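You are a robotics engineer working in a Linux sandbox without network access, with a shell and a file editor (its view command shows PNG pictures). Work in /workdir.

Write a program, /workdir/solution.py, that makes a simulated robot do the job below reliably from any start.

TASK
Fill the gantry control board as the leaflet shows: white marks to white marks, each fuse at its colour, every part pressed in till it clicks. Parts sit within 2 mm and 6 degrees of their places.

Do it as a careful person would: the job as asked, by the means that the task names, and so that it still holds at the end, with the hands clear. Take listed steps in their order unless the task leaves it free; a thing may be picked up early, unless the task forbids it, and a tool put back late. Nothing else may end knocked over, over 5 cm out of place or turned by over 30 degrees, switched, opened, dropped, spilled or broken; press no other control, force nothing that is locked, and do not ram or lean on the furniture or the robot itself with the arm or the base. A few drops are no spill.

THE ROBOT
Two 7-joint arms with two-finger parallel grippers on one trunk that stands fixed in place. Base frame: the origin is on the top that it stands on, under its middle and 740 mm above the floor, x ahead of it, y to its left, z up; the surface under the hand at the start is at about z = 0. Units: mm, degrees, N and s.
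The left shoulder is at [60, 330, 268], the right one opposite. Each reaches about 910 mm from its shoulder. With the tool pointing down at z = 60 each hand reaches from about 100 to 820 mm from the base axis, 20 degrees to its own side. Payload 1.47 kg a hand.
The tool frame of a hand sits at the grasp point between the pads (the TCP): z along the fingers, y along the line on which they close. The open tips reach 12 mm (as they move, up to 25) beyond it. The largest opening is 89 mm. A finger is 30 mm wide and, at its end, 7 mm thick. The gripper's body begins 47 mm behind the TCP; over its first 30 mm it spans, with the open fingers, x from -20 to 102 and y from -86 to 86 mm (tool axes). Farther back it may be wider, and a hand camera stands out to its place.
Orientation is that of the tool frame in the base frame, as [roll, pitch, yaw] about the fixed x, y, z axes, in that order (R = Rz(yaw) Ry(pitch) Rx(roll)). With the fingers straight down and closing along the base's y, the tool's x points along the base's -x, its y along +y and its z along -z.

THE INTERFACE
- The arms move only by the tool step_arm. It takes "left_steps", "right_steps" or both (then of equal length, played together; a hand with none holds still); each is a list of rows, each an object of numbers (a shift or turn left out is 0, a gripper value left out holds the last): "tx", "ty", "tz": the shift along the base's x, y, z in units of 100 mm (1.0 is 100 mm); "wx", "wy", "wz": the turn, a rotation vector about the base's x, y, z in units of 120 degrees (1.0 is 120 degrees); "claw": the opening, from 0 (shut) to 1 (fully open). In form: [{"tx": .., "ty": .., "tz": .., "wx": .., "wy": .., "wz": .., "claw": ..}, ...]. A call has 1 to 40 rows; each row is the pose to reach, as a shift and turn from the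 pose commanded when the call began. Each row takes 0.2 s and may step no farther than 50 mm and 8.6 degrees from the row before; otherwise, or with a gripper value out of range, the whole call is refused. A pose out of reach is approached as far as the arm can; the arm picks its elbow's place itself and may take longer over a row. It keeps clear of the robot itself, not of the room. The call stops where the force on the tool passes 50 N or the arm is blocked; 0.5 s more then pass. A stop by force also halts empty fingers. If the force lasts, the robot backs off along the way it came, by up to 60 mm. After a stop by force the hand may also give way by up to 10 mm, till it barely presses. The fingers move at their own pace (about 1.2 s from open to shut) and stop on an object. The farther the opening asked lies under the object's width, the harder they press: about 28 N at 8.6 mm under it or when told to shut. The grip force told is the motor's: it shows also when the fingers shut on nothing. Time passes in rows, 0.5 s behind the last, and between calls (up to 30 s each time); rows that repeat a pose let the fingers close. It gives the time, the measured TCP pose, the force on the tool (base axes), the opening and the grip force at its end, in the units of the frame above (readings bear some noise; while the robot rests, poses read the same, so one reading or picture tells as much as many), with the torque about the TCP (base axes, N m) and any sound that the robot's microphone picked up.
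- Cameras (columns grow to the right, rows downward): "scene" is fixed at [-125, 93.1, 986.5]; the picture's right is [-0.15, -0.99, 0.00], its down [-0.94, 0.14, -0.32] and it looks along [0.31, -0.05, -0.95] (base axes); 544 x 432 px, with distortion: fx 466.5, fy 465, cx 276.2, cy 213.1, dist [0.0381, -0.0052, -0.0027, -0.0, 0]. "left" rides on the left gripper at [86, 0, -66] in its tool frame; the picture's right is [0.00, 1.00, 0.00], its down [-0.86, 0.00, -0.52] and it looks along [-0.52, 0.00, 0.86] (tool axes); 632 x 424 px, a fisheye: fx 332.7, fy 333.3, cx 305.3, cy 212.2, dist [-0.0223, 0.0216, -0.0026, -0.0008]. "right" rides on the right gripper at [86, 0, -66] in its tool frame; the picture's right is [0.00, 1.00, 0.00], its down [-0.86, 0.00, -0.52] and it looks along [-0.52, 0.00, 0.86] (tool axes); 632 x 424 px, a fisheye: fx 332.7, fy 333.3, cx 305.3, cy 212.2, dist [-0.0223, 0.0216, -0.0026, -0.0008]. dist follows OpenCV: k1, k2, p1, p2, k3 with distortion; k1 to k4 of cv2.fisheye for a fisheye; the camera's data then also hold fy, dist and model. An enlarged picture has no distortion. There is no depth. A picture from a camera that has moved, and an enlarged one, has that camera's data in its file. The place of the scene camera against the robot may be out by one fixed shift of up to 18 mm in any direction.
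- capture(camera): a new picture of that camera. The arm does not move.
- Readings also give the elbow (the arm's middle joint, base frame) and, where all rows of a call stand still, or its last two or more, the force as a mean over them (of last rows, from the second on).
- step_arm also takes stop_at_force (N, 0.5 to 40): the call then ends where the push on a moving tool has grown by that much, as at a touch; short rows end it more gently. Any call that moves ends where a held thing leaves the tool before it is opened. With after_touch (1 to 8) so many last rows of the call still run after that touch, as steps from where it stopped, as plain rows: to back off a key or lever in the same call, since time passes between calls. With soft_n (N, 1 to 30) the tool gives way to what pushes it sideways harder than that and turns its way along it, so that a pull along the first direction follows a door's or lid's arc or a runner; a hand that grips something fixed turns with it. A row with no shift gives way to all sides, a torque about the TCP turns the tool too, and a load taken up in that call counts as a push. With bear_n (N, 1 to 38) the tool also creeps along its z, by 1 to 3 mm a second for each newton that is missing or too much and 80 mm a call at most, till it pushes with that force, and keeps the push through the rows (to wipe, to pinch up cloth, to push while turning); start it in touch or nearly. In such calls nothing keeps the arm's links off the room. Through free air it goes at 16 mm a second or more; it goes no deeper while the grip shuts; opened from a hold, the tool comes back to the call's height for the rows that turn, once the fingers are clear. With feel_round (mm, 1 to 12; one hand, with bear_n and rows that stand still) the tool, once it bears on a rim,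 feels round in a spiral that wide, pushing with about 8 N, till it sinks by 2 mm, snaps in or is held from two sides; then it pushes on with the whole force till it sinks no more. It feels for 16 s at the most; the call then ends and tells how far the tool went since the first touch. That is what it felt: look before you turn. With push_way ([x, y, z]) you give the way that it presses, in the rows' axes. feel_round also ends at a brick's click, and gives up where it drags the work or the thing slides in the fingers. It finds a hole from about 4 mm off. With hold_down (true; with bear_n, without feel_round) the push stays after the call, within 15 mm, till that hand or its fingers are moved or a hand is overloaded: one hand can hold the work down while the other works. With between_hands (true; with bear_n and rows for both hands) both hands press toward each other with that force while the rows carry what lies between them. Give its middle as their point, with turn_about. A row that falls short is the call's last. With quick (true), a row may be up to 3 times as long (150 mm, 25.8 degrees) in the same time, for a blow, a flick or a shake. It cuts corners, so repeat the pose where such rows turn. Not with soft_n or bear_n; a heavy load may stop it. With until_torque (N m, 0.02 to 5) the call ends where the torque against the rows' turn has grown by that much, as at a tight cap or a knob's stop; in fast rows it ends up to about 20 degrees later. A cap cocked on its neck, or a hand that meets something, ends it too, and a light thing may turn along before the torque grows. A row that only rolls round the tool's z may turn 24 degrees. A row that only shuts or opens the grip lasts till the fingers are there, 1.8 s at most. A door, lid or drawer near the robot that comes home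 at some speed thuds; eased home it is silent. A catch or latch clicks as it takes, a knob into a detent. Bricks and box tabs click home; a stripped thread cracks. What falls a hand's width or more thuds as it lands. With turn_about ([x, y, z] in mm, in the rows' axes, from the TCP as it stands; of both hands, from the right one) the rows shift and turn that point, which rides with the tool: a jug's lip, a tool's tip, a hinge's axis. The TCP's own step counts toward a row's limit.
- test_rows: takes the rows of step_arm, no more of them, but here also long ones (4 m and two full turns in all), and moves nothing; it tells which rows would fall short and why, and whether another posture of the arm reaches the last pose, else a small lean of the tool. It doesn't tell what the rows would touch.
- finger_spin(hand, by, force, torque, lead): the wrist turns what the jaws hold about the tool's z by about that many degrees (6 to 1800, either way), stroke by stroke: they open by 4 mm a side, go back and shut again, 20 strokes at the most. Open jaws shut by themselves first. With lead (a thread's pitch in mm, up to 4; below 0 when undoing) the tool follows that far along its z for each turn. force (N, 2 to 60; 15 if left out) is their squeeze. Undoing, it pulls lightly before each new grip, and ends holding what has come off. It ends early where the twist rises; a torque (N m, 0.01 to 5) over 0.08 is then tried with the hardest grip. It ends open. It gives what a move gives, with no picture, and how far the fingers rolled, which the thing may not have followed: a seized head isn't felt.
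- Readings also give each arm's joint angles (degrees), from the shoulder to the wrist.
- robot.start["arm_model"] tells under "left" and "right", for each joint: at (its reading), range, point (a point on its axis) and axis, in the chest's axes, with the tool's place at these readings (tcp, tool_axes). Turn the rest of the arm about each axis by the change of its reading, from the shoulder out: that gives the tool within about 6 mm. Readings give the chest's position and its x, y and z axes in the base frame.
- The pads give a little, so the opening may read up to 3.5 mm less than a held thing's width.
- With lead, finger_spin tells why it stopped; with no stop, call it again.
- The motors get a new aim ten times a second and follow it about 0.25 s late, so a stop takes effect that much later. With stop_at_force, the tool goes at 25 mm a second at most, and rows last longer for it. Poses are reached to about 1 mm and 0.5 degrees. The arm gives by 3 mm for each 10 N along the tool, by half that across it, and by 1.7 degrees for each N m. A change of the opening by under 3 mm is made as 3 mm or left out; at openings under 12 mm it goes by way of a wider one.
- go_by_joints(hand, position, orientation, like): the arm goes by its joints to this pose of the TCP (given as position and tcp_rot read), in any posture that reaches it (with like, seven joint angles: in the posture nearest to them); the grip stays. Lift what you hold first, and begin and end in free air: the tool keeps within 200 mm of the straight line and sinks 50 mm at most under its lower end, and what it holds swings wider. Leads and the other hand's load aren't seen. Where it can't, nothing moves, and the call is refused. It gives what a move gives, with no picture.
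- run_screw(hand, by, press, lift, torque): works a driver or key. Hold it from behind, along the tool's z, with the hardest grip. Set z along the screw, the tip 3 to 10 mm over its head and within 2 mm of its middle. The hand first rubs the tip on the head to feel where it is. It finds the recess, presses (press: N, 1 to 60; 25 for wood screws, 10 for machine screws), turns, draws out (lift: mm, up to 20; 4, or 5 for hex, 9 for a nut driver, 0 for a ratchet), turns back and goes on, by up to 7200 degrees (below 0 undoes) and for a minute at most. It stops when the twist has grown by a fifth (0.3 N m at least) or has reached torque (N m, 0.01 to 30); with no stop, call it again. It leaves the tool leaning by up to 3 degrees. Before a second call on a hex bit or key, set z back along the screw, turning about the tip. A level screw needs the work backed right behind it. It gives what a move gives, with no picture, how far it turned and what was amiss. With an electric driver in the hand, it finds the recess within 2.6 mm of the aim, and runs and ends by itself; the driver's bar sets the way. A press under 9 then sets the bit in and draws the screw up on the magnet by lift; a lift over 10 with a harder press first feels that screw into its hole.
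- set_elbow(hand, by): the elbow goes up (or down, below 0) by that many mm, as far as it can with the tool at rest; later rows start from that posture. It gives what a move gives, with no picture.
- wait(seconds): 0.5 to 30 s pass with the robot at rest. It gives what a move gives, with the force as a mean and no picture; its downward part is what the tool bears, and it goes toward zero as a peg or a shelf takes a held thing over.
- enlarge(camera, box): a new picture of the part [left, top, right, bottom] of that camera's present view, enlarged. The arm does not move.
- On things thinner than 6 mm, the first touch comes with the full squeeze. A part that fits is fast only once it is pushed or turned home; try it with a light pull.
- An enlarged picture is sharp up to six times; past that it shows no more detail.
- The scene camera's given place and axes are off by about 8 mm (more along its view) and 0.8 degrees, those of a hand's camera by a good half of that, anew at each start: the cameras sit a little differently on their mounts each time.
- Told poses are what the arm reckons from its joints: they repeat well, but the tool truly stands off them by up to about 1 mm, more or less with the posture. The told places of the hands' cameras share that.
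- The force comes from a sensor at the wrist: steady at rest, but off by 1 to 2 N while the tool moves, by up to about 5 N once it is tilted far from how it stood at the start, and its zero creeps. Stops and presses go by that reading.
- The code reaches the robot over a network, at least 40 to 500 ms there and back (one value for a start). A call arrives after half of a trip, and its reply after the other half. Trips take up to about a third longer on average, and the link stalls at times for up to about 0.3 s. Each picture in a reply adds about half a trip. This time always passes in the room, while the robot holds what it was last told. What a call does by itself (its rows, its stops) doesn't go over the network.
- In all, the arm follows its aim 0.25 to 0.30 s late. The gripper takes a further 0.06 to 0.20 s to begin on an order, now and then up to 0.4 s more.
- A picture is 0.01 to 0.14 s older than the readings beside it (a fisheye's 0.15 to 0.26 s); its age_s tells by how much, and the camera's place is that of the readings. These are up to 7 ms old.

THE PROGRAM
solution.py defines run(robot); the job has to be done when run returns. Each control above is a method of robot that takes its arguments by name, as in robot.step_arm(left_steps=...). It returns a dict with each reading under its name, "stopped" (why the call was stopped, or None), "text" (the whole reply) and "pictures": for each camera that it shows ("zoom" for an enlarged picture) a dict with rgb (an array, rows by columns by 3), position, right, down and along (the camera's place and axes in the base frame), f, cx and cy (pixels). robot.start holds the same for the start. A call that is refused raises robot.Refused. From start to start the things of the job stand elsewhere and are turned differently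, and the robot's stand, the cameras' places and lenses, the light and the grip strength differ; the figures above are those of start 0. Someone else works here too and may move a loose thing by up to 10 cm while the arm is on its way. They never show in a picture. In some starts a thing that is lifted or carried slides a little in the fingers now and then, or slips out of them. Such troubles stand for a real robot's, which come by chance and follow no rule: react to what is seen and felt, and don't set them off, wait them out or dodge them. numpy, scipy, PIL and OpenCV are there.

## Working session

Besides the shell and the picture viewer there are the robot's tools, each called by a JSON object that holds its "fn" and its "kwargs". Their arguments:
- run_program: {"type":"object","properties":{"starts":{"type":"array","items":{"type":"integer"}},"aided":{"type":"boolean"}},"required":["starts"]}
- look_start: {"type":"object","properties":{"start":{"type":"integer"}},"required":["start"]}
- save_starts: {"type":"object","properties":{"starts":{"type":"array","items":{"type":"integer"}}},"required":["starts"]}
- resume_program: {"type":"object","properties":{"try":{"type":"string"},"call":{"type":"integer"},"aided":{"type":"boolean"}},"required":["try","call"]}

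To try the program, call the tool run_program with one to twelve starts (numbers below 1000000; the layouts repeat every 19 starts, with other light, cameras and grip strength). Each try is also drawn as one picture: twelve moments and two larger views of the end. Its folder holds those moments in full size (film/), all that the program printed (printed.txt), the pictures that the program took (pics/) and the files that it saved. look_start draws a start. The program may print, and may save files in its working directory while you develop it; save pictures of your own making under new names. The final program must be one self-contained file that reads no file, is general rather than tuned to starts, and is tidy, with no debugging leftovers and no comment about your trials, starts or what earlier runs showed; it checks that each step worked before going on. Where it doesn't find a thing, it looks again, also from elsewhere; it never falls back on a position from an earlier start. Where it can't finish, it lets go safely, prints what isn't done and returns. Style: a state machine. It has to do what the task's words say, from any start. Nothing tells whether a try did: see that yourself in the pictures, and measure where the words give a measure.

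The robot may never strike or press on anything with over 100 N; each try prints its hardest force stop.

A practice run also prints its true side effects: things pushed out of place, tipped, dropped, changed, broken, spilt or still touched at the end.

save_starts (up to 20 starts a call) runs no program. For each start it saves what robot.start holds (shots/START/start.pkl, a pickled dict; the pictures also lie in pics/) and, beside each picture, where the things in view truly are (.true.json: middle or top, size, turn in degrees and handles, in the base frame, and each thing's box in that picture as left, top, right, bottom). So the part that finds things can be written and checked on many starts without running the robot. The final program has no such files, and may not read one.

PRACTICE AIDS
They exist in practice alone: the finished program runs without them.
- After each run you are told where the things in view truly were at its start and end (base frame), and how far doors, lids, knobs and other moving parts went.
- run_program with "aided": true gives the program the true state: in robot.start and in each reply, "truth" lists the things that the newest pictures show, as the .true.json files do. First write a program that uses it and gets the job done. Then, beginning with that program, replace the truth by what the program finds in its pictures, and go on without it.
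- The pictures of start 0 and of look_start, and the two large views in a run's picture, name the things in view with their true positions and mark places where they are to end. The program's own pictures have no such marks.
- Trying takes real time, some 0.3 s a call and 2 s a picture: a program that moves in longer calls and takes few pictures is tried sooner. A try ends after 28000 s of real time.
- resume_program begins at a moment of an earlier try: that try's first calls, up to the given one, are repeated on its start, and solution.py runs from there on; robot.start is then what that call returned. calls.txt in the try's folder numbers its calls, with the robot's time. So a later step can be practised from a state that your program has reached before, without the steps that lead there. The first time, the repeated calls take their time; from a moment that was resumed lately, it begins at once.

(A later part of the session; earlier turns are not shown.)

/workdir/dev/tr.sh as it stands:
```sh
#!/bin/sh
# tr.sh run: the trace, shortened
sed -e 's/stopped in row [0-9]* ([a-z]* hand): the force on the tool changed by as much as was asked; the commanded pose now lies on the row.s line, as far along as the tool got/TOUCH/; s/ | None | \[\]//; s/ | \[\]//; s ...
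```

```bash
cd /workdir; dev/tr.sh 027 | sed -n '/^\[S92/,$p' | grep -v "{} pos" | cut -c1-250; dev/tr.sh 027 | sed -n '/^\[S29/,/^\[S31/p' | cut -c1-420;  dev/tr.sh 027 | sed -n '/^\[S70/,/^\[S72/p' | cut -c1-420; dev/tr.sh 027 | sed -n '/^\[S78/,/^\[S79/p' | cut -c1-420
```

```text
[S92 c524 t=801 real=927] pick 2200 uF
 #527 right {'saf': 4.0} pos [256.0, -16.6, 29.1] F [-0.5, -0.1, 0.3] w 30.7 g 0.1
[S93 c530 t=808 real=933] route 2200 uF
 followed#110 capacitor worth 0.45 sup 0.89 moved [0.01 0.33 0.38] turned [0.22 0.18 2.14]
 meeting hold1 w18 +13 z[-1. 0.04 -0.] x[0. -0. -1.] tip[-5.12 0.17 -2.3] A78 -> hold1 w18 +11 z[0. 0. -1.] x[-0. -1. 0.] tip[0. 0. 15.41] A93 [('right', ([289.15, -44.28, 88.89]), ([0.04, 0.7 , -0.71])), ('left', ([290., 0., 105.]), ([0. , -0.71, -0
[S94 c532 t=809 real=937] pass_over 2200 uF
 followed#111 capacitor worth 0.13 sup 0.87 moved [1.65 0.68 -0.89] turned [-0.98 -0.37 0.31]
 #542 left {'saf': 4.0} pos [291.6, 1.1, 104.0] F [0.2, -0.5, 0.6] w 28.8 g 0.0
[S95 c545 t=830 real=959] route 2200 uF
 followed#112 capacitor worth 0.55 sup 0.94 moved [0.76 -0.06 -0.29] turned [-0.4 -0.09 0.63]
[S96 c547 t=832 real=961] insert 2200 uF
 followed#113 capacitor worth 0.57 sup 0.92 moved [-0.14 0.42 -0.51] turned [-0.07 -0.01 -0.17]
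 goal [376.67 135.58 61.57] from here [-0.24 -0.13 -16.53 0.11 0.1 0.07] hold1 w18 +11 z[-0. 0.01 -1.] x[-0.02 -1. -0.01] tip[0.13 -0.76 15.1] A93
 followed#114 capacitor worth 0.56 sup 0.92 moved [-0.14 0.41 -0.45] turned [-0.04 -0.03 -0.08]
 goal [376.65 135.52 61.52] from here [0.64 0.25 -10.89 0.13 0.14 0.15] hold1 w18 +11 z[-0. 0.01 -1.] x[-0.02 -1. -0.01] tip[0.12 -0.82 15.17] A93
 #557 left {'bear_n': 28, 'push_way': [-0.0, -0.0, -1.0], 'feel_round': 3} pos [377.2, 135.8, 61.0] F [-0.6, -0.1, 1.4] w 17.6 g 27.5 | stopped in row 3 (left hand): it sank and bears again, or is held from two sides; the commanded pose is now the me
[S97 c560 t=855 real=988] verify 2200 uF
 height#115 -0.5088781378454144
[S98 c562 t=856 real=990] choose 2200 uF
[S99 c562 t=856 real=990] locate 20 A
 inspect [201.88 -117.95 2.67] (([200.44, -120.03, 3.29]), ([0., 1., -0.]), 0.79)
[S100 c569 t=866 real=998] approach 20 A
 plan [200.44 -120.03 2.74] ('right', 6.5, 'hold0 w19 +13 z[0. -1. 0.] x[0. 0. 1.] tip[0. -2.23 -10.99] A18')
 followed#118 yellow fuse worth 0.83 sup 0.90 moved [0.34 -0.07 0.09] turned [-0.07 -0.04 0.01]
[S101 c573 t=873 real=1007] pick 20 A
 #576 right {'saf': 4.0} pos [198.6, -105.5, 24.8] F [-0.4, -0.1, 0.9] w 31.7 g 0.0 | TOUCH
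[S102 c580 t=882 real=1013] route 20 A
 followed#119 yellow fuse worth 0.55 sup 0.71 moved [0.71 -0.34 0.2] turned [-3. 0.25 0.1]
 meeting hold0 w19 +13 z[-0. -1. -0.05] x[-0. -0.05 1.] tip[-0.58 -1.41 -11.77] A13 -> hold1 w5.4 +11 z[0. 0. -1.] x[-1. 0. 0.] tip[0. 0. 7.34] A101 [('right', ([290.54, -46.61, 91.82]), ([0. , 0.67, -0.74])), ('left', ([290., 0., 105.]), ([0. , -0.7
[S103 c582 t=883 real=1016] pass_over 20 A
 followed#120 yellow fuse worth 0.35 sup 0.82 moved [0.2 0.75 0.23] turned [-0.16 0.25 -0.39]
 #592 left {'saf': 4.0} pos [289.9, 0.1, 105.5] F [-0.3, -0.5, 0.7] w 16.3 g 0.0
[S104 c595 t=905 real=1044] route 20 A
 followed#121 yellow fuse worth 0.12 sup 0.67 moved [-0.11 0.32 0.19] turned [0.01 0.06 -0.]
[S105 c597 t=906 real=1046] insert 20 A
 followed#122 yellow fuse worth 0.17 sup 0.82 moved [-0.37 -0.4 0.05] turned [0. 1.01 0.01]
 goal [294.57 116.83 52.6] from here [-0.19 -0.87 -16.5 -0.13 0.86 0.02] hold1 w5.4 +11 z[0.02 -0. -1.] x[-1. 0. -0.02] tip[-0.13 0.39 7.27] A101
 followed#123 yellow fuse worth 0.15 sup 0.80 moved [-0.12 -0.39 0.16] turned [0. -0.17 0.02]
 goal [294.5 116.95 52.62] from here [-0.25 -0.58 -10.88 -0.12 0.02 0.02] hold1 w5.4 +11 z[0.02 -0. -1.] x[-1. 0. -0.02] tip[-0.11 0.39 7.24] A101
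 #607 left {'bear_n': 28, 'push_way': [-0.0, -0.0, -1.0], 'feel_round': 3} pos [295.7, 116.0, 51.8] F [-0.1, -0.5, 1.7] w 5.1 g 26.2 | stopped in row 3 (left hand): it sank and bears again, or is held from two sides; the commanded pose is now the mea
[S106 c610 t=926 real=1073] verify 20 A
 height#124 0.5070017633651545
[S107 c612 t=927 real=1075] choose 20 A
[S108 c612 t=927 real=1075] locate 15 A
 inspect [294.01 -16.37 2.61] (([294.23, -18.09, 1.33]), ([-0., 1., -0.]), 0.64)
[S109 c620 t=938 real=1086] approach 15 A
 plan [294.23 -18.09 2.73] ('right', 6.4, 'hold0 w19 +13 z[0. -1. 0.] x[0. -0. -1.] tip[0. -2.21 -10.99] A18')
 followed#127 blue fuse worth 0.77 sup 0.88 moved [-0.42 0.62 0.02] turned [0.03 0.32 0.05]
[S110 c625 t=948 real=1099] pick 15 A
 #628 right {'saf': 4.0} pos [280.4, -19.0, 24.5] F [-0.1, 0.1, 0.5] w 32.0 g 0.0 | TOUCH
[S111 c632 t=956 real=1107] route 15 A
 followed#128 blue fuse worth 0.70 sup 0.81 moved [0.6 -0.04 0.31] turned [-0.74 0.12 -0.1]
 meeting hold0 w19 +13 z[0. -1. -0.01] x[0. 0.01 -1.] tip[0.16 -2.57 -11.06] A20 -> hold1 w5.4 +11 z[0. 0. -1.] x[-1. 0. 0.] tip[0. 0. 7.34] A101 [('right', ([289.88, -45.99, 90.83]), ([-0. , 0.7 , -0.71])), ('left', ([290., 0., 105.]), ([0. , -0.71,
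[S112 c634 t=957 real=1110] pass_over 15 A
 followed#129 blue fuse worth 0.25 sup 0.99 moved [0.39 0.23 -0.12] turned [0.68 0.19 -0.6]
 #644 left {'saf': 4.0} pos [289.4, 0.1, 105.0] F [0.2, -1.0, 0.6] w 16.0 g 0.1
[S113 c647 t=979 real=1136] route 15 A
 followed#130 blue fuse worth 0.14 sup 0.83 moved [-0.36 0. 0.23] turned [-0.01 -0.15 -0.01]
[S114 c649 t=980 real=1139] insert 15 A
 followed#131 blue fuse worth 0.19 sup 0.76 moved [0.03 -0.01 0.18] turned [-0. -1.37 -0.01]
 goal [293.96 146.12 53.06] from here [0.66 0.13 -16.43 0. -1.16 0.34] hold1 w5.4 +11 z[-0.03 0. -1.] x[-1. -0. 0.03] tip[-0.27 -0.01 7.47] A101
 followed#132 blue fuse worth 0.14 sup 0.75 moved [0.02 0.04 0.06] turned [-0. -0.87 -0.]
 goal [293.63 146.08 52.83] from here [1.11 0.28 -10.73 -0.05 -0.97 0.09] hold1 w5.4 +11 z[-0.04 0. -1.] x[-1. -0. 0.04] tip[-0.21 0.04 7.45] A101
 #659 left {'bear_n': 28, 'push_way': [-0.0, -0.0, -1.0], 'feel_round': 3} pos [294.2, 145.9, 51.7] F [0.1, -0.2, 1.5] w 5.8 g 26.6 | stopped in row 3 (left hand): it sank and bears again, or is held from two sides; the commanded pose is now the meas
[S115 c662 t=1000 real=1165] verify 15 A
 height#133 0.30268604853399017
[S116 c664 t=1001 real=1167] choose 15 A
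[S117 c664 t=1001 real=1167] locate 10 A
 inspect [219.17 43.11 2.63] (([218.09, 42.27, 3.13]), ([0., 1., -0.]), 0.71)
[S118 c670 t=1008 real=1176] approach 10 A
 plan [218.09 42.27 2.77] ('right', 6.4, 'hold0 w19 +13 z[0. -1. 0.] x[0. -0. -1.] tip[0. -2.22 -10.99] A18')
 followed#136 red fuse worth 0.76 sup 0.93 moved [0.7 -0.1 -0.04] turned [0.01 0.02 -0.04]
[S119 c676 t=1021 real=1191] pick 10 A
 #679 right {'saf': 4.0} pos [229.7, 33.4, 24.8] F [-0.8, -0.9, 3.1] w 32.0 g 0.0
[S120 c682 t=1029 real=1199] route 10 A
 followed#137 red fuse worth 0.75 sup 0.88 moved [-0.41 -0.09 -0.27] turned [-0.49 0.04 -0.05]
 meeting hold0 w19 +13 z[0. -1. -0.01] x[0. 0.01 -1.] tip[-0.32 -2.86 -10.68] A22 -> hold1 w5.4 +11 z[0. 0. -1.] x[-1. 0. 0.] tip[0. 0. 7.71] A101 [('right', ([290.34, -45.88, 90.55]), ([-0. , 0.7 , -0.71])), ('left', ([290., 0., 105.]), ([0. , -0.71
[S121 c684 t=1030 real=1202] pass_over 10 A
 followed#138 red fuse worth 0.37 sup 0.97 moved [0.59 0.64 -0.43] turned [0.08 0.98 -0.12]
 #694 left {'saf': 4.0} pos [289.8, 0.8, 104.1] F [-0.6, -0.7, 0.4] w 16.0 g 0.1
[S122 c697 t=1049 real=1223] route 10 A
 followed#139 red fuse worth 0.26 sup 0.78 moved [0.06 0.38 0.54] turned [-0.01 -1.14 -0.01]
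[S123 c699 t=1050 real=1225] insert 10 A
 followed#140 red fuse worth 0.18 sup 0.74 moved [0.25 0.11 0.13] turned [-0. 1.39 -0.]
 goal [294.51 176.05 52.25] from here [-1.48 0.04 -16.35 -0.07 1.34 0.21] hold1 w5.4 +11 z[0. 0. -1.] x[-1. -0. -0.] tip[0.07 0.1 6.83] A122
 followed#141 red fuse worth 0.14 sup 0.73 moved [0.12 0.14 0.11] turned [-0. 0.31 0.]
 goal [294.51 176.01 52.37] from here [0.18 0.22 -11.03 0.03 0.26 0.21] hold1 w5.4 +11 z[0.01 0. -1.] x[-1. 0. -0.01] tip[0.08 0.14 6.82] A122
 #709 left {'bear_n': 28, 'push_way': [-0.0, -0.0, -1.0], 'feel_round': 3} pos [294.5, 176.0, 51.7] F [-1.0, -0.3, 1.6] w 5.1 g 26.7 | stopped in row 3 (left hand): it sank and bears again, or is held from two sides; the commanded pose is now the mea
[S124 c712 t=1070 real=1251] verify 10 A
 height#142 -0.1250738407915919
[S125 c714 t=1071 real=1253] choose 10 A
[S126 c714 t=1071 real=1253] locate RELAY A
[S127 c714 t=1071 real=1253] approach RELAY A
 plan [324.77 466.64 17.53] ('left', 0.6, 'hold0 w27 +13 z[0. -0. -1.] x[0. -1. 0.] tip[0. -0. 10.01] A394')
 followed#143 relay worth 0.87 sup 0.95 moved [-0.13 3.19 0.15] turned [-0.05 -0.1 0.27]
[S128 c719 t=1077 real=1259] approach RELAY A
 plan [324.63 469.83 17.68] ('left', 0.6, 'hold0 w27 +13 z[0. 0. -1.] x[0. -1. -0.] tip[0. 0. 10.] A394')
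 followed#144 relay worth 0.89 sup 0.96 moved [-0.11 -0. 0.12] turned [-0.08 0.01 -0.02]
[S129 c723 t=1080 real=1262] pick RELAY A
 #726 left {'saf': 4.0} pos [324.1, 469.3, 45.5] F [-0.4, -0.7, 0.0] w 40.0 g 0.1
[S130 c729 t=1088 real=1269] route RELAY A
 followed#145 relay worth 0.88 sup 0.96 moved [0.24 -0.1 0.26] turned [0.17 -0.12 0.03]
[S131 c731 t=1089 real=1270] insert RELAY A
 followed#146 relay worth 0.78 sup 0.94 moved [-0.16 -0.08 0.42] turned [-0.28 -0.11 0.05]
 goal [296.67 277.61 59.97] from here [-0.44 1.62 -19.63 0.07 0.2 -0.17] hold0 w27 +13 z[-0. 0. -1.] x[-0. -1. -0.] tip[0.17 0.19 10.35] A394
 followed#147 relay worth 0.75 sup 0.94 moved [-0.15 -0.23 0.24] turned [-0.17 -0.12 0.05]
 goal [296.72 277.61 60.] from here [0.13 0.56 -13.9 0.06 0.29 -0.13] hold0 w27 +13 z[-0. 0.01 -1.] x[-0. -1. -0.01] tip[0.17 0.22 10.31] A394
 #740 left {'bear_n': 28, 'push_way': [-0.0, -0.0, -1.0], 'feel_round': 3} pos [296.8, 278.6, 59.9] F [-0.4, -0.3, 0.1] w 26.9 g 27.8 | stopped in row 3 (left hand): it sank and bears again, or is held from two sides; the commanded pose is now the me
[S132 c743 t=1103 real=1289] verify RELAY A
 height#148 0.6268098734753771
[S133 c745 t=1104 real=1291] choose RELAY A
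[S134 c745 t=1104 real=1291] locate RELAY B
[S135 c745 t=1104 real=1291] approach RELAY B
 plan [326.4 354.09 17.58] ('left', 0.2, 'hold0 w27 +13 z[0. -0.01 -1.] x[0. -1. 0.01] tip[0. -0.02 10.1] A394')
 followed#149 relay worth 0.84 sup 0.94 moved [-0.54 2.45 0.1] turned [-0.18 0.22 0.5]
[S136 c750 t=1111 real=1297] pick RELAY B
 #753 left {'saf': 4.0} pos [325.4, 356.2, 44.9] F [-0.2, -0.8, -0.1] w 40.0 g 0.2
[S137 c756 t=1118 real=1304] route RELAY B
 followed#150 relay worth 0.69 sup 0.96 moved [0.42 -0.12 0.03] turned [-0.34 -0.06 -0.02]
[S138 c758 t=1119 real=1306] insert RELAY B
 followed#151 relay worth 0.82 sup 0.96 moved [-0.14 -0.26 0.35] turned [-0.01 -0.09 0.01]
 goal [296.79 226.32 59.61] from here [-0.16 0.52 -19.49 0.1 -0.18 -0.17] hold0 w27 +13 z[-0. -0. -1.] x[-0. -1. 0.] tip[0.16 0.53 9.91] A394
 followed#152 relay worth 0.57 sup 0.90 moved [-0.15 -0.38 0.37] turned [-0.17 -0.03 0.02]
 goal [296.67 226.41 59.52] from here [-0. 0.08 -13.78 0.04 -0.06 -0.17] hold0 w27 +13 z[-0. 0. -1.] x[-0. -1. -0.] tip[0.16 0.6 9.86] A394
 #767 left {'bear_n': 28, 'push_way': [-0.0, -0.0, -1.0], 'feel_round': 3} pos [297.2, 227.2, 59.3] F [-1.6, 0.0, 0.8] w 26.9 g 28.0 | stopped in row 3 (left hand): it sank and bears again, or is held from two sides; the commanded pose is now the mea
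[S139 c770 t=1134 real=1326] verify RELAY B
 height#153 0.4518652897686444
[S140 c772 t=1135 real=1328] choose RELAY B
[S141 c772 t=1135 real=1328] finish None
[S29 c183 t=282 real=312] insert DRIVER Z
 followed#38 driver worth 0.42 sup 0.65 moved [0.01 -0.31 -0.35] turned [-3.64 0.03 -0.01]
 goal [351.64 156.37 46.75] from here [-9.74 -0.26 -13.38 -0.06 3.45 -0.05] hold0 w13.8 +13 z[0. 0.5 -0.86] x[0. -0.86 -0.5] tip[1.5 -10.25 4.75] A54
 followed#39 driver worth 0.30 sup 0.62 moved [0. -0.32 0.07] turned [-0.24 -0. -0.]
 goal [351.66 156.14 46.59] from here [-5.46 -0.13 -8.99 -0.13 0.3 -0.06] hold0 w13.8 +13 z[-0. 0.51 -0.86] x[0. -0.86 -0.51] tip[1.51 -10.19 4.7] A54
 #192 left {'bear_n': 28, 'push_way': [-0.0, -0.0, -1.0], 'feel_round': 3} pos [352.2, 153.8, 46.2] F [-7.4, 1.3, 9.3] w 14.1 g 27.7
 followed#40 driver worth 0.24 sup 0.52 moved [-0. 0.07 -0.07] turned [-6.76 -0.01 0.]
 goal [351.52 153.72 43.6] from here [-1.63 -0.69 -2.03 -0.51 3.4 1.64] hold0 w13.8 +13 z[-0. 0.61 -0.8] x[-0. -0.8 -0.61] tip[1.5 -10.05 3.56] A50
 #195 left {} pos [352.2, 153.8, 46.2] F [0.2, -0.3, 0.4] w 21.1 g 0.1
 TROUBLE the left hand ends 4 mm from its aim
[S30 c197 t=314 real=354] recover DRIVER Z
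[S31 c197 t=314 real=354] locate DRIVER Z
[S70 c401 t=602 real=688] insert MOTOR Z
 followed#84 terminal block worth 0.55 sup 0.80 moved [0.21 -0.07 0.13] turned [-0.01 0.06 0.02]
 goal [393.68 179.77 60.75] from here [4.04 -0.73 -17.29 0.15 0.03 -0.08] hold1 w22 +11 z[0.23 0. -0.97] x[0.97 -0. 0.23] tip[-0.88 0.07 14.01] A23
 followed#85 terminal block worth 0.58 sup 0.81 moved [0.1 -0.07 0.16] turned [-0.03 0.03 0.02]
 goal [393.36 179.35 60.48] from here [3.02 -0.24 -11.84 0.13 -0.05 0.09] hold1 w22 +11 z[0.23 0. -0.97] x[0.97 -0. 0.23] tip[-0.91 0.06 13.99] A23
 #411 left {'bear_n': 28, 'push_way': [-0.0, -0.0, -1.0], 'feel_round': 3} pos [390.2, 182.1, 65.4] F [-2.3, 1.1, 5.8] w 0.0 g 21.9 | stopped in row 3 (left hand): it sank and bears again, or is held from two sides; the commanded pose is now the measured one
 TROUBLE the terminal block has slipped in the left hand
[S71 c415 t=628 real=721] recover MOTOR Z
 #416 left {} pos [393.2, 179.4, 72.5] F [0.6, -0.7, 0.3] w 0.0 g 21.7
 #417 left {} pos [393.2, 179.4, 72.5] F [0.5, -0.8, 0.2] w 40.0 g 0.1
[S72 c419 t=633 real=724] search MOTOR Z
[S78 c438 t=653 real=747] insert MOTOR Z
 followed#91 terminal block worth 0.43 sup 0.51 moved [0.63 -0.31 0.87] turned [0.04 0.49 0.04]
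 goal [403.16 179.75 52.38] from here [-1.66 -0.23 -17.96 0.2 -0.44 0.23] hold1 w22 +13 z[-0.05 -0. -1.] x[1. -0. -0.05] tip[1.28 0.32 4.86] A140
 followed#92 terminal block worth 0.44 sup 0.56 moved [-2.76 -0.52 0.57] turned [0.03 6.94 0.05]
 goal [402.76 179.9 52.39] from here [1.42 0.72 -12.44 -0.2 -7.07 0.21] hold1 w22 +13 z[0.07 -0. -1.] x[1. -0. 0.07] tip[3.97 0.5 4.79] A150
 #446 left {'bear_n': 28, 'push_way': [-0.0, -0.0, -1.0], 'feel_round': 3} pos [406.4, 180.2, 47.2] F [0.4, -0.7, 0.4] w 22.1 g 28.4 | stopped in row 3 (left hand): it sank and bears again, or is held from two sides; the commanded pose is now the measured one
 followed#93 terminal block worth 0.37 sup 0.48 moved [0.15 -0.28 0.3] turned [0.03 0.77 -0.]
 goal [402.03 179.63 52.12] from here [4.03 -0.44 5.29 -0.53 -2.68 0.31] hold1 w22 +13 z[0.09 -0. -1.] x[1. 0. 0.09] tip[3.98 0.29 4.74] A152
 #449 left {} pos [406.5, 180.1, 47.2] F [0.2, -0.5, 0.6] w 28.8 g 0.0
[S79 c451 t=670 real=770] verify MOTOR Z
```

```bash
cat /tmp/kin.txt | cut -c1-140
```

```text
All parts are seated.
== 1: 13 done, robot 558 s, cpu 85 s
  stations 4+4 t=76
  PROCESSOR [224. 374.   9.] left cost 5.0 tilt 24 A38 +13 other j1 -20
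  DRIVER X  [491. 310.  11.] left cost 0.3 tilt 0 A117 +13 other j1 -20
  DRIVER Y  [179. 215.  11.] right cost 2.0 tilt 12 A118 +13 other j1 -100
  DRIVER Z  [144. 394.  11.] left cost 6.1 tilt 24 A87 +13 other j1 -20
  MOTOR X   [263.  43.   6.] right cost 4.7 tilt 0 A56 +13 other j1 -20 PASS
  MOTOR Y   [505. 262.  12.] right cost 2.6 tilt 12 A127 +13 other j1 -20
  MOTOR Z   [ 273. -142.   12.] left cost 0.5 tilt 0 A139 +13 other j1 -20
  2200 uF   [256. -31.   9.] right cost 4.5 tilt 0 A78 +13 other j1 -20 PASS
  20 A      [ 201. -121.    3.] right cost 6.5 tilt 0 A18 +13 other j1 -100 PASS
  15 A      [294. -18.   3.] right cost 6.4 tilt 0 A18 +13 other j1 -20 PASS
  10 A      [219.  42.   3.] right cost 6.4 tilt 0 A18 +13 other j1 -20 PASS
  RELAY A   [327. 357.  17.] left cost 0.6 tilt 0 A394 +13 other j1 -20
  RELAY B   [325. 470.  18.] left cost 0.1 tilt 0 A394 +13 other j1 -20
All parts are seated.
== 2: 13 done, robot 511 s, cpu 52 s
  stations 5+5 t=67
  PROCESSOR [337. 373.   9.] left cost 0.3 tilt 0 A172 +13 other j1 -20
  DRIVER X  [358. 300.  11.] left cost 0.2 tilt 0 A132 +13 other j1 -20
  DRIVER Y  [228. 242.  11.] right cost 1.0 tilt 0 A132 +13 other j1 -20
  DRIVER Z  [164. 160.  11.] right cost 0.5 tilt 0 A132 +13 other j1 -20
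  MOTOR X   [ 140. -220.   12.] left cost 2.0 tilt 12 A174 +13 other j1 -20
  MOTOR Y   [404. -42.  12.] left cost 0.4 tilt 0 A139 +13 other j1 -20
  MOTOR Z   [411.  86.  12.] left cost 0.2 tilt 0 A139 +13 other j1 -20
  2200 uF   [ 456. -259.    9.] right cost 4.5 tilt 0 A78 +13 other j1 -20 PASS
  20 A      [ 466. -204.    3.] right cost 6.4 tilt 0 A18 +13 other j1 -20 PASS
  15 A      [364. -93.   3.] right cost 6.4 tilt 0 A18 +13 other j1 -20 PASS
  10 A      [ 230. -127.    3.] right cost 6.5 tilt 0 A18 +13 other j1 -20 PASS
  RELAY A   [311. 236.  17.] left cost 0.3 tilt 0 A394 +13 other j1 -20
  RELAY B   [297. 292.  18.] right cost 0.8 tilt 0 A394 +13 other j1 -20
PROCESSOR: the right hand has no free way to [ 36. 155.  64.].
PROCESSOR: the right hand has no free way to [ 39. 160.  63.].
PROCESSOR: the right hand has no free way to [ 41. 165.  62.].
10 A: the left hand ends 61 mm from its aim.
All parts are seated.
== 3: 13 done, robot 676 s, cpu 88 s
  stations 5+5 t=66
  PROCESSOR [ 28. 139.   9.] left cost 6.4 tilt 12 A27 +6 other j1 -20
  DRIVER X  [441. 289.  11.] left cost 0.3 tilt 0 A117 +13 other j1 -20
  DRIVER Y  [124. 221.  11.] right cost 2.0 tilt 12 A118 +13 other j1 -100
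  DRIVER Z  [183.  56.  11.] right cost 0.3 tilt 0 A132 +13 other j1 -100
  MOTOR X   [391.  22.  12.] left cost 0.3 tilt 0 A139 +13 other j1 -20
  MOTOR Y   [ 372. -113.    6.] right cost 5.3 tilt 0 A39 +13 other j1 -20 PASS
  MOTOR Z   [ 382. -160.   12.] right cost 0.3 tilt 0 A139 +13 other j1 -20
  2200 uF   [ 406. -267.    9.] right cost 4.5 tilt 0 A78 +13 other j1 -20 PASS
  20 A      [ 237. -132.    3.] right cost 11.5 tilt 0 A74 +13 other j1 -20 spare LAY
  20 A      [ 330. -163.    3.] right cost 6.4 tilt 0 A18 +13 other j1 -20 PASS
  15 A      [434. -15.   3.] left cost 6.6 tilt 0 A18 +13 other j1 -20 PASS
  10 A      [244.  48.  15.] left cost 20.9 tilt 48 A13 +6 other j1 -20 LAY
  10 A      [290. 238.   9.] left cost 7.0 tilt 12 A17 +13 other j1 -20 PASS
  RELAY A   [370. 276.  17.] left cost 0.1 tilt 0 A394 +13 other j1 -20
  RELAY B   [184. 131.  18.] right cost 0.3 tilt 0 A394 +13 other j1 -20
All parts are seated.
== 4: 13 done, robot 542 s, cpu 52 s
  stations 5+5 t=71
  PROCESSOR [483. 329.   9.] left cost 0.3 tilt 0 A172 +13 other j1 -20
  DRIVER X  [368. 275.  11.] left cost 0.2 tilt 0 A132 +13 other j1 -20
  DRIVER Y  [424. 258.  11.] left cost 0.3 tilt 0 A117 +13 other j1 -20
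  DRIVER Z  [167. 234.  11.] right cost 1.6 tilt 12 A107 +13 other j1 -20
  MOTOR X   [ 449. -266.   12.] right cost 0.4 tilt 0 A235 +13 other j1 -20
  MOTOR Y   [403. -23.   6.] right cost 4.9 tilt 0 A56 +13 other j1 -20 PASS
  MOTOR Z   [ 426. -159.   12.] right cost 0.3 tilt 0 A139 +13 other j1 -20
  2200 uF   [438. -80.   9.] right cost 4.6 tilt 0 A78 +13 other j1 -20 PASS
  20 A      [153. -71.   3.] left cost 6.4 tilt 0 A18 +13 other j1 -20 PASS
  15 A      [ 246. -140.    3.] right cost 6.5 tilt 0 A18 +13 other j1 -20 PASS
  10 A      [132.  13.   3.] right cost 6.4 tilt 0 A18 +13 other j1 -20 PASS
  RELAY A   [301. 215.  18.] left cost 0.1 tilt 0 A394 +13 other j1 -20
  RELAY B   [239. 209.  18.] right cost 0.5 tilt 0 A394 +13 other j1 -20
All parts are seated.
== 5: 13 done, robot 543 s, cpu 60 s
  stations 5+5 t=67
  PROCESSOR [113. -18.   9.] right cost 0.2 tilt 0 A172 +13 other j1 -20
  DRIVER X  [355. 313.  11.] left cost 0.2 tilt 0 A132 +13 other j1 -20
  DRIVER Y  [193. 296.  11.] right cost 4.2 tilt 12 A78 +13 other j1 -20
  DRIVER Z  [399. -83.  11.] right cost 0.3 tilt 0 A132 +13 other j1 -20
  MOTOR X   [442. -41.  12.] right cost 0.6 tilt 0 A235 +13 other j1 -20
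  MOTOR Y   [ 201. -116.   12.] left cost 0.3 tilt 0 A139 +13 other j1 -20
  MOTOR Z   [122.  57.  12.] right cost 0.3 tilt 0 A139 +13 other j1 -20
  2200 uF   [423.  35.   9.] left cost 4.6 tilt 0 A78 +13 other j1 -20 PASS
  20 A      [ 435. -152.    3.] right cost 12.7 tilt 12 A39 +13 other j1 -20 spare LAY
  20 A      [ 269. -163.    3.] right cost 6.4 tilt 0 A18 +13 other j1 -20 PASS
  15 A      [ 191. -156.    3.] left cost 6.6 tilt 0 A18 +13 other j1 -20 PASS
  10 A      [327. -95.   3.] right cost 6.4 tilt 0 A18 +13 other j1 -20 PASS
  RELAY A   [418.  97.  18.] left cost 0.1 tilt 0 A394 +13 other j1 -20
  RELAY B   [233. 235.  18.] right cost 0.6 tilt 0 A394 +13 other j1 -20
All parts are seated.
== 6: 13 done, robot 610 s, cpu 53 s
  stations 5+5 t=67
  PROCESSOR [541. 209.   9.] left cost 11.8 tilt 12 A48 +13 other j1 -20 spare LAY
  PROCESSOR [370. 280.   9.] left cost 0.3 tilt 0 A172 +13 other j1 -20
  DRIVER X  [276. 260.  11.] right cost 1.0 tilt 0 A132 +13 other j1 -20
  DRIVER Y  [377. 206.  11.] left cost 0.2 tilt 0 A132 +13 other j1 -20
  DRIVER Z  [302. 203.  11.] left cost 0.2 tilt 0 A132 +13 other j1 -20
  MOTOR X   [ 176. -150.   12.] left cost 0.5 tilt 0 A139 +13 other j1 -20
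  MOTOR Y   [ 132. -108.   12.] left cost 0.3 tilt 0 A139 +13 other j1 -20
  MOTOR Z   [ 324. -305.   12.] right cost 0.4 tilt 0 A139 +13 other j1 -20
  2200 uF   [419. -38.   9.] right cost 4.6 tilt 0 A78 +13 other j1 -20 PASS
  20 A      [ 412. -168.    3.] right cost 12.2 tilt 24 A29 +13 other j1 -20 LAY
  20 A      [ 210. -163.    3.] left cost 6.6 tilt 0 A18 +13 other j1 -20 PASS
  15 A      [ 413. -202.    3.] left cost 11.9 tilt 0 A74 +13 other j1 -20 spare LAY
  15 A      [310. 237.   3.] left cost 6.5 tilt 0 A18 +13 other j1 -20 PASS
  10 A      [ 387. -124.    3.] left cost 6.7 tilt 0 A18 +13 other j1 -20 PASS
  RELAY A   [155.  27.  18.] left cost 0.1 tilt 0 A394 +13 other j1 -20
  RELAY B   [198. -81.  18.] right cost 0.1 tilt 0 A394 +13 other j1 -20
All parts are seated.
== 7: 13 done, robot 581 s, cpu 66 s
  stations 5+5 t=67
  PROCESSOR [337. 363.   9.] left cost 0.4 tilt 0 A172 +13 other j1 -20
  DRIVER X  [276. 221.  11.] left cost 0.8 tilt 0 A132 +13 other j1 -20
  DRIVER Y  [470.   6.  11.] left cost 0.5 tilt 0 A132 +13 other j1 -20
  DRIVER Z  [206. 307.  11.] right cost 2.6 tilt 12 A120 +13 other j1 -20
  MOTOR X   [ 291. -161.   12.] left cost 0.4 tilt 0 A235 +13 other j1 -20
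  MOTOR Y   [ 236. -298.   12.] left cost 1.7 tilt 12 A196 +13 other j1 -20
  MOTOR Z   [475. -43.  12.] left cost 0.6 tilt 0 A235 +13 other j1 -20
  2200 uF   [ 218. -111.    9.] right cost 4.6 tilt 0 A78 +13 other j1 -100 PASS
  20 A      [ 307. -258.    3.] right cost 10.2 tilt 0 A63 +13 other j1 -20 LAY
  20 A      [190. -23.   3.] left cost 6.4 tilt 0 A18 +13 other j1 -20 PASS
  15 A      [ 449. -230.    3.] right cost 12.4 tilt 0 A48 +13 other j1 -20 spare LAY
  15 A      [190. -23.   3.] left cost 6.4 tilt 0 A18 +13 other j1 -20 PASS
  10 A      [ 511. -202.    3.] right cost 6.5 tilt 0 A18 +13 other j1 -20 PASS
  RELAY A   [360. 256.  17.] left cost 0.1 tilt 0 A394 +13 other j1 -20
  RELAY B   [221. 237.  18.] right cost 0.8 tilt 0 A394 +13 other j1 -20
DRIVER Y: the right hand has no free way to [184. 247.  61.].
DRIVER Z: the right hand has no free way to [184. 247.  61.].
DRIVER Z: the right hand has no free way to [352. 168.  67.].
DRIVER Z: the right hand has no free way to [277. -28.  72.].
DRIVER Z: the right hand has no free way to [272. -31.  72.].
DRIVER Z: the right hand has no free way to [ 272. -131.   72.].
DRIVER Z: the right hand has no free way to [ 277. -128.   72.].
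DRIVER Z: the right hand has no free way to [280. -24.  72.].
DRIVER Z: the right hand has no free way to [ 280. -124.   72.].
DRIVER Z: the right hand has no free way to [281. -18.  72.].
DRIVER Z: the right hand has no free way to [259. -22.  72.].
All parts are seated.
== 8: 13 done, robot 582 s, cpu 72 s
  stations 4+4 t=76
  PROCESSOR [434. 384.   9.] left cost 0.5 tilt 0 A172 +13 other j1 -20
  DRIVER X  [334. 371.  11.] left cost 0.2 tilt 0 A132 +13 other j1 -20
  DRIVER Y  [245. 354.  11.] left cost 2.4 tilt 12 A118 +13 other j1 -20
  DRIVER Z  [183. 269.  11.] right cost 3.6 tilt 12 A107 +13 other j1 -20 LAY
  DRIVER Z  [270. -20.  11.] left cost 0.2 tilt 0 A132 +13 other j1 -20
  MOTOR X   [ 560. -120.   12.] right cost 2.1 tilt 12 A127 +13 other j1 -20
  MOTOR Y   [240.  47.  12.] left cost 0.2 tilt 0 A139 +13 other j1 -20
  MOTOR Z   [466. 145.  12.] left cost 0.3 tilt 0 A139 +13 other j1 -20
  2200 uF   [202. -56.   9.] right cost 4.4 tilt 0 A78 +13 other j1 -20 PASS
  20 A      [461.  87.   3.] left cost 9.5 tilt 12 A13 +9 other j1 -20 PASS
  15 A      [338.  61.   3.] right cost 7.2 tilt 0 A18 +9 other j1 -20 PASS
  10 A      [401.  76.  15.] left cost 15.2 tilt 12 A14 +9 other j1 -20 spare LAY
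  10 A      [270.  -3.   3.] right cost 6.4 tilt 0 A18 +13 other j1 -20 PASS
  RELAY A   [319. 431.  18.] left cost 0.6 tilt 0 A394 +13 other j1 -20
  RELAY B   [150. 402.  18.] left cost 6.7 tilt 24 A52 +13 other j1 -20
All parts are seated.
== 9: 13 done, robot 593 s, cpu 68 s
  stations 5+5 t=66
  PROCESSOR [282. 271.   9.] right cost 0.7 tilt 0 A172 +13 other j1 -20
  DRIVER X  [327. 309.  11.] left cost 0.2 tilt 0 A132 +13 other j1 -20
  DRIVER Y  [393. 114.  11.] left cost 0.2 tilt 0 A132 +13 other j1 -20
  DRIVER Z  [403. -93.  11.] right cost 0.3 tilt 0 A132 +13 other j1 -20
  MOTOR X   [ 84. -26.  12.] right cost 0.9 tilt 0 A139 +13 other j1 -20
  MOTOR Y   [ 413. -264.   12.] right cost 0.4 tilt 0 A139 +13 other j1 -20
  MOTOR Z   [ 265. -179.    6.] right cost 5.9 tilt 12 A49 +13 other j1 -20 PASS
  2200 uF   [ 202. -239.    9.] left cost 7.6 tilt 24 A45 +13 other j1 -20 PASS
  20 A      [ 227. -146.    3.] right cost 6.5 tilt 0 A18 +13 other j1 -20 PASS
  15 A      [ 155. -174.    3.] left cost 6.6 tilt 0 A18 +13 other j1 -100 PASS
  10 A      [243. -75.  15.] right cost 11.4 tilt 12 A37 +13 other j1 -20 LAY
  10 A      [ 213. -160.    3.] left cost 6.6 tilt 0 A18 +13 other j1 -20 PASS
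  RELAY A   [417. 238.  17.] left cost 0.1 tilt 0 A394 +13 other j1 -20
  RELAY B   [172. 221.  18.] right cost 1.4 tilt 12 A338 +13 other j1 -100
Survey: the left hand ends 51 mm from its aim.
Survey: the left hand ends 51 mm from its aim.
Survey: the left hand ends 51 mm from its aim.
Survey: the left hand ends 51 mm from its aim.
Survey: the left hand ends 51 mm from its aim.
Survey: the left hand ends 51 mm from its aim.
Survey: the left hand ends 51 mm from its aim.
Survey: the left hand ends 51 mm from its aim.
Survey: the left hand ends 51 mm from its aim.
Survey: the left hand ends 51 mm from its aim.
Survey: the left hand ends 51 mm from its aim.
Survey: the left hand ends 51 mm from its aim.
Survey: the left hand ends 51 mm from its aim.
Survey: the left hand ends 51 mm from its aim.
Survey: the left hand ends 51 mm from its aim.
Survey: the left hand ends 51 mm from its aim.
Survey: the left hand ends 51 mm from its aim.
Survey: the left hand ends 51 mm from its aim.
Survey: the left hand ends 51 mm from its aim.
Survey: the left hand ends 51 mm from its aim.
Survey: the left hand ends 51 mm from its aim.
Survey: the left hand ends 51 mm from its aim.
Survey: the left hand ends 51 mm from its aim.
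Survey: the left hand ends 51 mm from its aim.
Survey: the left hand ends 51 mm from its aim.
Survey: the left hand ends 51 mm from its aim.
Survey: the left hand ends 51 mm from its aim.
Survey: the left hand ends 51 mm from its aim.
Survey: the left hand ends 51 mm from its aim.
Survey: the left hand ends 51 mm from its aim.
Survey: the left hand ends 51 mm from its aim.
Survey: the left hand ends 51 mm from its aim.
Survey: the left hand ends 51 mm from its aim.
Survey: the left hand ends 51 mm from its aim.
Survey: the left hand ends 51 mm from its aim.
Not done: PROCESSOR, DRIVER X, DRIVER Y, DRIVER Z, MOTOR X, MOTOR Y, MOTOR Z, 2200 uF, 20 A, 15 A, 10 A, RELAY A, RELAY B
== 10: 0 done, robot 38 s, cpu 0 s
All parts are seated.
== 11: 13 done, robot 529 s, cpu 87 s
  stations 5+5 t=67
  PROCESSOR [223. 299.   9.] right cost 1.9 tilt 12 A99 +13 other j1 -20
  DRIVER X  [354. 202.  11.] left cost 0.3 tilt 0 A132 +13 other j1 -20
  DRIVER Y  [503. 283.  11.] left cost 0.3 tilt 0 A132 +13 other j1 -20
  DRIVER Z  [247. -29.  11.] right cost 0.3 tilt 0 A132 +13 other j1 -20
  MOTOR X   [474. -51.  12.] left cost 0.5 tilt 0 A235 +13 other j1 -20
  MOTOR Y   [ 491. -273.   12.] right cost 0.4 tilt 0 A235 +13 other j1 -20
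  MOTOR Z   [ 396. -304.   12.] right cost 0.4 tilt 0 A139 +13 other j1 -20
  2200 uF   [233.   1.   9.] left cost 6.6 tilt 0 A140 +13 other j1 -20 PASS
  20 A      [ 375. -194.   20.] right cost 0.2 tilt 0 A142 +13 other j1 -20
  15 A      [ 545. -214.    3.] left cost 12.2 tilt 12 A37 +13 other j1 -20 LAY
  15 A      [330. 237.   3.] left cost 6.4 tilt 0 A18 +13 other j1 -20 PASS
  10 A      [ 480. -141.    3.] left cost 7.0 tilt 0 A18 +13 other j1 -20 PASS
  RELAY A   [179.  64.  17.] left cost 0.1 tilt 0 A394 +13 other j1 -20
  RELAY B   [113. 258.  18.] right cost 7.5 tilt 24 A117 +13 other j1 -20
      refused left [366. 441. 318.]
      refused left [223. 612. 318.]
      refused left [117. 651. 318.]
      refused left [117. 651. 318.]
      refused left [223. 612. 318.]
      refused left [171. 636. 318.]
All parts are seated.
== 12: 13 done, robot 698 s, cpu 83 s
  stations 4+4 t=75
  PROCESSOR [ 54. 448.   9.] left cost 12.9 tilt 36 A37 +13 other j1 -20 LAY
  PROCESSOR [330. -20.   9.] left cost 0.2 tilt 0 A172 +13 other j1 -20
  DRIVER X  [361. 370.  11.] left cost 1.8 tilt 12 A120 +13 other j1 -20
  DRIVER Y  [234. 372.  11.] right cost 5.3 tilt 24 A96 +13 other j1 -100
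  DRIVER Z  [322. 439.  11.] left cost 0.7 tilt 0 A132 +13 other j1 -20
  MOTOR X   [ 92. 123.  12.] right cost 0.8 tilt 0 A235 +13 other j1 -100
  MOTOR Y   [ 79. 232.  12.] right cost 4.9 tilt 12 A76 +13 other j1 -100
  MOTOR Z   [143.  65.   6.] right cost 4.7 tilt 0 A56 +13 other j1 -20 PASS
  2200 uF   [116. -93.   9.] right cost 6.0 tilt 0 A108 +9 other j1 -20 PASS
  20 A      [235. -22.   3.] left cost 10.3 tilt 0 A63 +13 other j1 -20 LAY
  20 A      [310. -23.   3.] left cost 6.5 tilt 0 A18 +13 other j1 -20 PASS
  15 A      [345.  81.   3.] left cost 11.8 tilt 0 A74 +13 other j1 -20 spare LAY
  15 A      [310. -23.   3.] left cost 6.6 tilt 0 A18 +13 other j1 -20 PASS
  10 A      [300.  58.   3.] left cost 6.7 tilt 0 A18 +13 other j1 -20 PASS
  RELAY A   [314. 379.  17.] left cost 3.9 tilt 24 A272 +13 other j1 -20
  RELAY B   [278. 496.  17.] left cost 2.5 tilt 12 A338 +13 other j1 -20
All parts are seated.
== 13: 13 done, robot 520 s, cpu 43 s
  stations 5+5 t=67
  PROCESSOR [90. 59.  9.] left cost 0.7 tilt 0 A143 +13 other j1 -20
  DRIVER X  [351. 304.  11.] left cost 0.2 tilt 0 A132 +13 other j1 -20
  DRIVER Y  [153.  86.  11.] left cost 0.3 tilt 0 A132 +13 other j1 -20
  DRIVER Z  [186. 209.  11.] right cost 1.6 tilt 12 A118 +13 other j1 -20
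  MOTOR X   [ 102. -235.   12.] left cost 7.6 tilt 24 A118 +13 other j1 -20
  MOTOR Y   [ 203. -163.   12.] left cost 0.4 tilt 0 A139 +13 other j1 -20
  MOTOR Z   [ 432. -121.   12.] right cost 0.3 tilt 0 A139 +13 other j1 -20
  2200 uF   [ 414. -191.    9.] right cost 4.5 tilt 0 A78 +13 other j1 -20 PASS
  20 A      [ 257. -310.    3.] left cost 7.1 tilt 0 A18 +13 other j1 -20 PASS
  15 A      [ 138. -130.    3.] left cost 6.5 tilt 0 A18 +13 other j1 -100 PASS
  10 A      [ 212. -224.    3.] left cost 6.7 tilt 0 A18 +13 other j1 -20 PASS
  RELAY A   [426. 201.  18.] left cost 0.1 tilt 0 A394 +13 other j1 -20
  RELAY B   [272. 268.  18.] right cost 0.7 tilt 0 A394 +13 other j1 -20
All parts are seated.
== 14: 13 done, robot 515 s, cpu 55 s
  stations 5+5 t=67
  PROCESSOR [481.  35.   9.] right cost 0.5 tilt 0 A172 +13 other j1 -20
  DRIVER X  [290. 300.  11.] right cost 1.2 tilt 0 A132 +13 other j1 -20
  DRIVER Y  [196. 135.  11.] right cost 0.6 tilt 0 A132 +13 other j1 -20
  DRIVER Z  [403. 250.  11.] left cost 0.2 tilt 0 A132 +13 other j1 -20
  MOTOR X   [ 385. -107.   12.] left cost 0.9 tilt 0 A176 +13 other j1 -20
  MOTOR Y   [ 489. -269.   12.] right cost 0.4 tilt 0 A235 +13 other j1 -20
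  MOTOR Z   [459. -65.  12.] right cost 0.5 tilt 0 A235 +13 other j1 -20
  2200 uF   [ 490. -221.    9.] right cost 4.7 tilt 0 A78 +13 other j1 -20 PASS
  20 A      [ 386. -297.    3.] right cost 6.4 tilt 0 A18 +13 other j1 -20 PASS
  15 A      [ 259. -240.    3.] left cost 6.8 tilt 0 A18 +13 other j1 -20 PASS
  10 A      [ 300. -148.    3.] right cost 6.4 tilt 0 A18 +13 other j1 -20 PASS
  RELAY A   [171.  83.  17.] right cost 0.3 tilt 0 A394 +13 other j1 -20
  RELAY B   [420. 313.  17.] left cost 0.1 tilt 0 A394 +13 other j1 -20
All parts are seated.
== 15: 13 done, robot 572 s, cpu 66 s
  stations 5+5 t=66
  PROCESSOR [441.  43.   9.] left cost 0.4 tilt 0 A172 +13 other j1 -20
  DRIVER X  [374. 273.  11.] left cost 0.3 tilt 0 A132 +13 other j1 -20
  DRIVER Y  [394. 204.  11.] left cost 0.3 tilt 0 A132 +13 other j1 -20
  DRIVER Z  [ 420. -102.   11.] right cost 0.3 tilt 0 A132 +13 other j1 -20
  MOTOR X   [ 170. -125.   12.] left cost 0.4 tilt 0 A139 +13 other j1 -20
  MOTOR Y   [ 440. -168.   12.] right cost 0.3 tilt 0 A235 +13 other j1 -20
  MOTOR Z   [181. -62.   6.] right cost 6.4 tilt 12 A35 +13 other j1 -20 PASS
  2200 uF   [ 402. -298.    9.] right cost 4.5 tilt 0 A78 +13 other j1 -20 PASS
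  20 A      [ 160. -170.    3.] left cost 6.6 tilt 0 A18 +13 other j1 -20 PASS
  15 A      [ 178. -307.    3.] left cost 15.2 tilt 24 A30 +13 other j1 -20 spare LAY
  15 A      [310. 237.   3.] left cost 6.5 tilt 0 A18 +13 other j1 -20 PASS
  10 A      [ 246. -121.    3.] right cost 6.4 tilt 0 A18 +13 other j1 -20 PASS
  RELAY A   [127.  92.  18.] right cost 0.3 tilt 0 A394 +13 other j1 -20
  RELAY B   [237. 321.  18.] right cost 1.7 tilt 12 A338 +13 other j1 -20
All parts are seated.
== 16: 13 done, robot 500 s, cpu 54 s
  stations 4+5 t=68
  PROCESSOR [227. 193.   9.] right cost 0.7 tilt 0 A172 +13 other j1 -20
  DRIVER X  [383. 435.  11.] left cost 0.2 tilt 0 A132 +13 other j1 -20
  DRIVER Y  [349. 328.  11.] left cost 0.2 tilt 0 A132 +13 other j1 -20
  DRIVER Z  [176.  75.  11.] left cost 0.3 tilt 0 A132 +13 other j1 -20
  MOTOR X   [479. 147.  12.] left cost 0.3 tilt 0 A139 +13 other j1 -20
  MOTOR Y   [ 263. -175.   12.] left cost 0.4 tilt 0 A235 +13 other j1 -20
  MOTOR Z   [142. -57.  12.] left cost 0.4 tilt 0 A139 +13 other j1 -20
  2200 uF   [ 418. -182.    9.] right cost 4.4 tilt 0 A78 +13 other j1 -20 PASS
  20 A      [188.  26.   3.] right cost 6.4 tilt 0 A18 +13 other j1 -20 PASS
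  15 A      [ 276. -107.    3.] right cost 6.4 tilt 0 A18 +13 other j1 -20 PASS
  10 A      [273.  56.  15.] right cost 8.4 tilt 0 A18 +6 other j1 -20 PASS
  RELAY A   [165. 190.  18.] right cost 1.8 tilt 12 A338 +13 other j1 -100
  RELAY B   [287. 374.  18.] left cost 1.0 tilt 12 A338 +13 other j1 -20
PROCESSOR: the right hand would meet the robot.
PROCESSOR: the right hand would meet the robot.
All parts are seated.
== 17: 13 done, robot 521 s, cpu 52 s
  stations 5+5 t=71
  PROCESSOR [216. 372.   9.] right cost 7.5 tilt 24 A38 +13 other j1 -20
  PROCESSOR [216. 372.   9.] right cost 7.8 tilt 24 A38 +13 other j1 -20
  PROCESSOR [216. 372.   9.] right cost 9.1 tilt 24 A14 +13 other j1 -20
  DRIVER X  [363. 260.  11.] left cost 0.2 tilt 0 A132 +13 other j1 -20
  DRIVER Y  [413. 341.  11.] left cost 0.4 tilt 0 A132 +13 other j1 -20
  DRIVER Z  [188. 178.  11.] right cost 0.7 tilt 0 A132 +13 other j1 -20
  MOTOR X   [ 252. -242.   12.] left cost 0.6 tilt 0 A235 +13 other j1 -20
  MOTOR Y   [230.  73.  12.] left cost 0.2 tilt 0 A139 +13 other j1 -20
  MOTOR Z   [ 547. -222.   12.] right cost 0.6 tilt 0 A235 +13 other j1 -20
  2200 uF   [ 204. -135.    9.] left cost 4.7 tilt 0 A78 +13 other j1 -20 PASS
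  20 A      [ 361. -153.   20.] right cost 0.4 tilt 0 A142 +13 other j1 -20
  15 A      [464. -88.   3.] left cost 6.9 tilt 0 A18 +13 other j1 -20 PASS
  10 A      [300. -96.   3.] right cost 6.4 tilt 0 A18 +13 other j1 -20 PASS
  RELAY A   [488. 128.  17.] left cost 0.3 tilt 0 A394 +13 other j1 -20
  RELAY B   [286. 344.  17.] left cost 1.0 tilt 12 A338 +13 other j1 -20
All parts are seated.
== 18: 13 done, robot 563 s, cpu 70 s
  stations 4+5 t=68
  PROCESSOR [153. 426.   9.] left cost 13.0 tilt 36 A37 +13 other j1 -20 LAY
  PROCESSOR [170. 240.   9.] right cost 5.3 tilt 24 A38 +13 other j1 -20
  DRIVER X  [178. 349.  11.] left cost 5.3 tilt 24 A96 +13 other j1 -20
  DRIVER Y  [409. 443.  11.] left cost 0.2 tilt 0 A132 +13 other j1 -20
  DRIVER Z  [204. 167.  11.] right cost 0.8 tilt 0 A132 +13 other j1 -20
  MOTOR X   [187. -49.  12.] left cost 0.2 tilt 0 A139 +13 other j1 -20
  MOTOR Y   [172.  81.  12.] left cost 0.2 tilt 0 A139 +13 other j1 -20
  MOTOR Z   [ 464. -120.   12.] left cost 0.6 tilt 0 A235 +13 other j1 -20
  2200 uF   [491.  78.   9.] right cost 10.5 tilt 0 A108 +13 other j1 -20 LAY
  2200 uF   [238. -60.   9.] right cost 4.4 tilt 0 A78 +13 other j1 -20 PASS
  20 A      [ 314. -110.    3.] right cost 10.4 tilt 0 A63 +13 other j1 -20 LAY
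  20 A      [270. -83.   3.] right cost 6.4 tilt 0 A18 +13 other j1 -20 PASS
  15 A      [330. -31.   3.] right cost 6.4 tilt 0 A18 +13 other j1 -100 PASS
  10 A      [216.   9.   3.] right cost 6.4 tilt 0 A18 +13 other j1 -20 PASS
  RELAY A   [229. 318.  18.] left cost 2.3 tilt 12 A338 +13 other j1 -20
  RELAY B   [340. 401.  17.] left cost 0.2 tilt 0 A394 +13 other j1 -20
```

```bash
cd /workdir/dev; cat show.py; python show.py 027_start1 '[37,38,39,40,57,58,59,60,88,90,92,93]'
```

```text
from lib import *
def view_of(l): return View(l['picture'],l.get('camera',told_camera(l['picture'])),[(finger_shape(l['reading'][l['hand']+'_gripper_width']),tool_of(l))])
if __name__=='__main__':
    L=load(sys.argv[1]); I=eval(sys.argv[2]); I=[I] if isinstance(I,int) else list(I); ims=[]
    for i in I:
        l=L[i]; v=view_of(l); im=(255*(v.rgb/255.)**.7).astype('u1')
        for n,p0,p1,w in l.get('fits',[])[-1:] if len(sys.argv)<5 else []: im=draw(v,kind_of(n).shape,p1,im)
        ims.append(im)
    size=int(sys.argv[3]) if len(sys.argv)>3 else 400
    mont(ims,min(len(ims),1600//size),size,'/workdir/viz/a.png',[f'{i} {L[i]["tag"][0]} {L[i]["hand"]}' for i in I])
```

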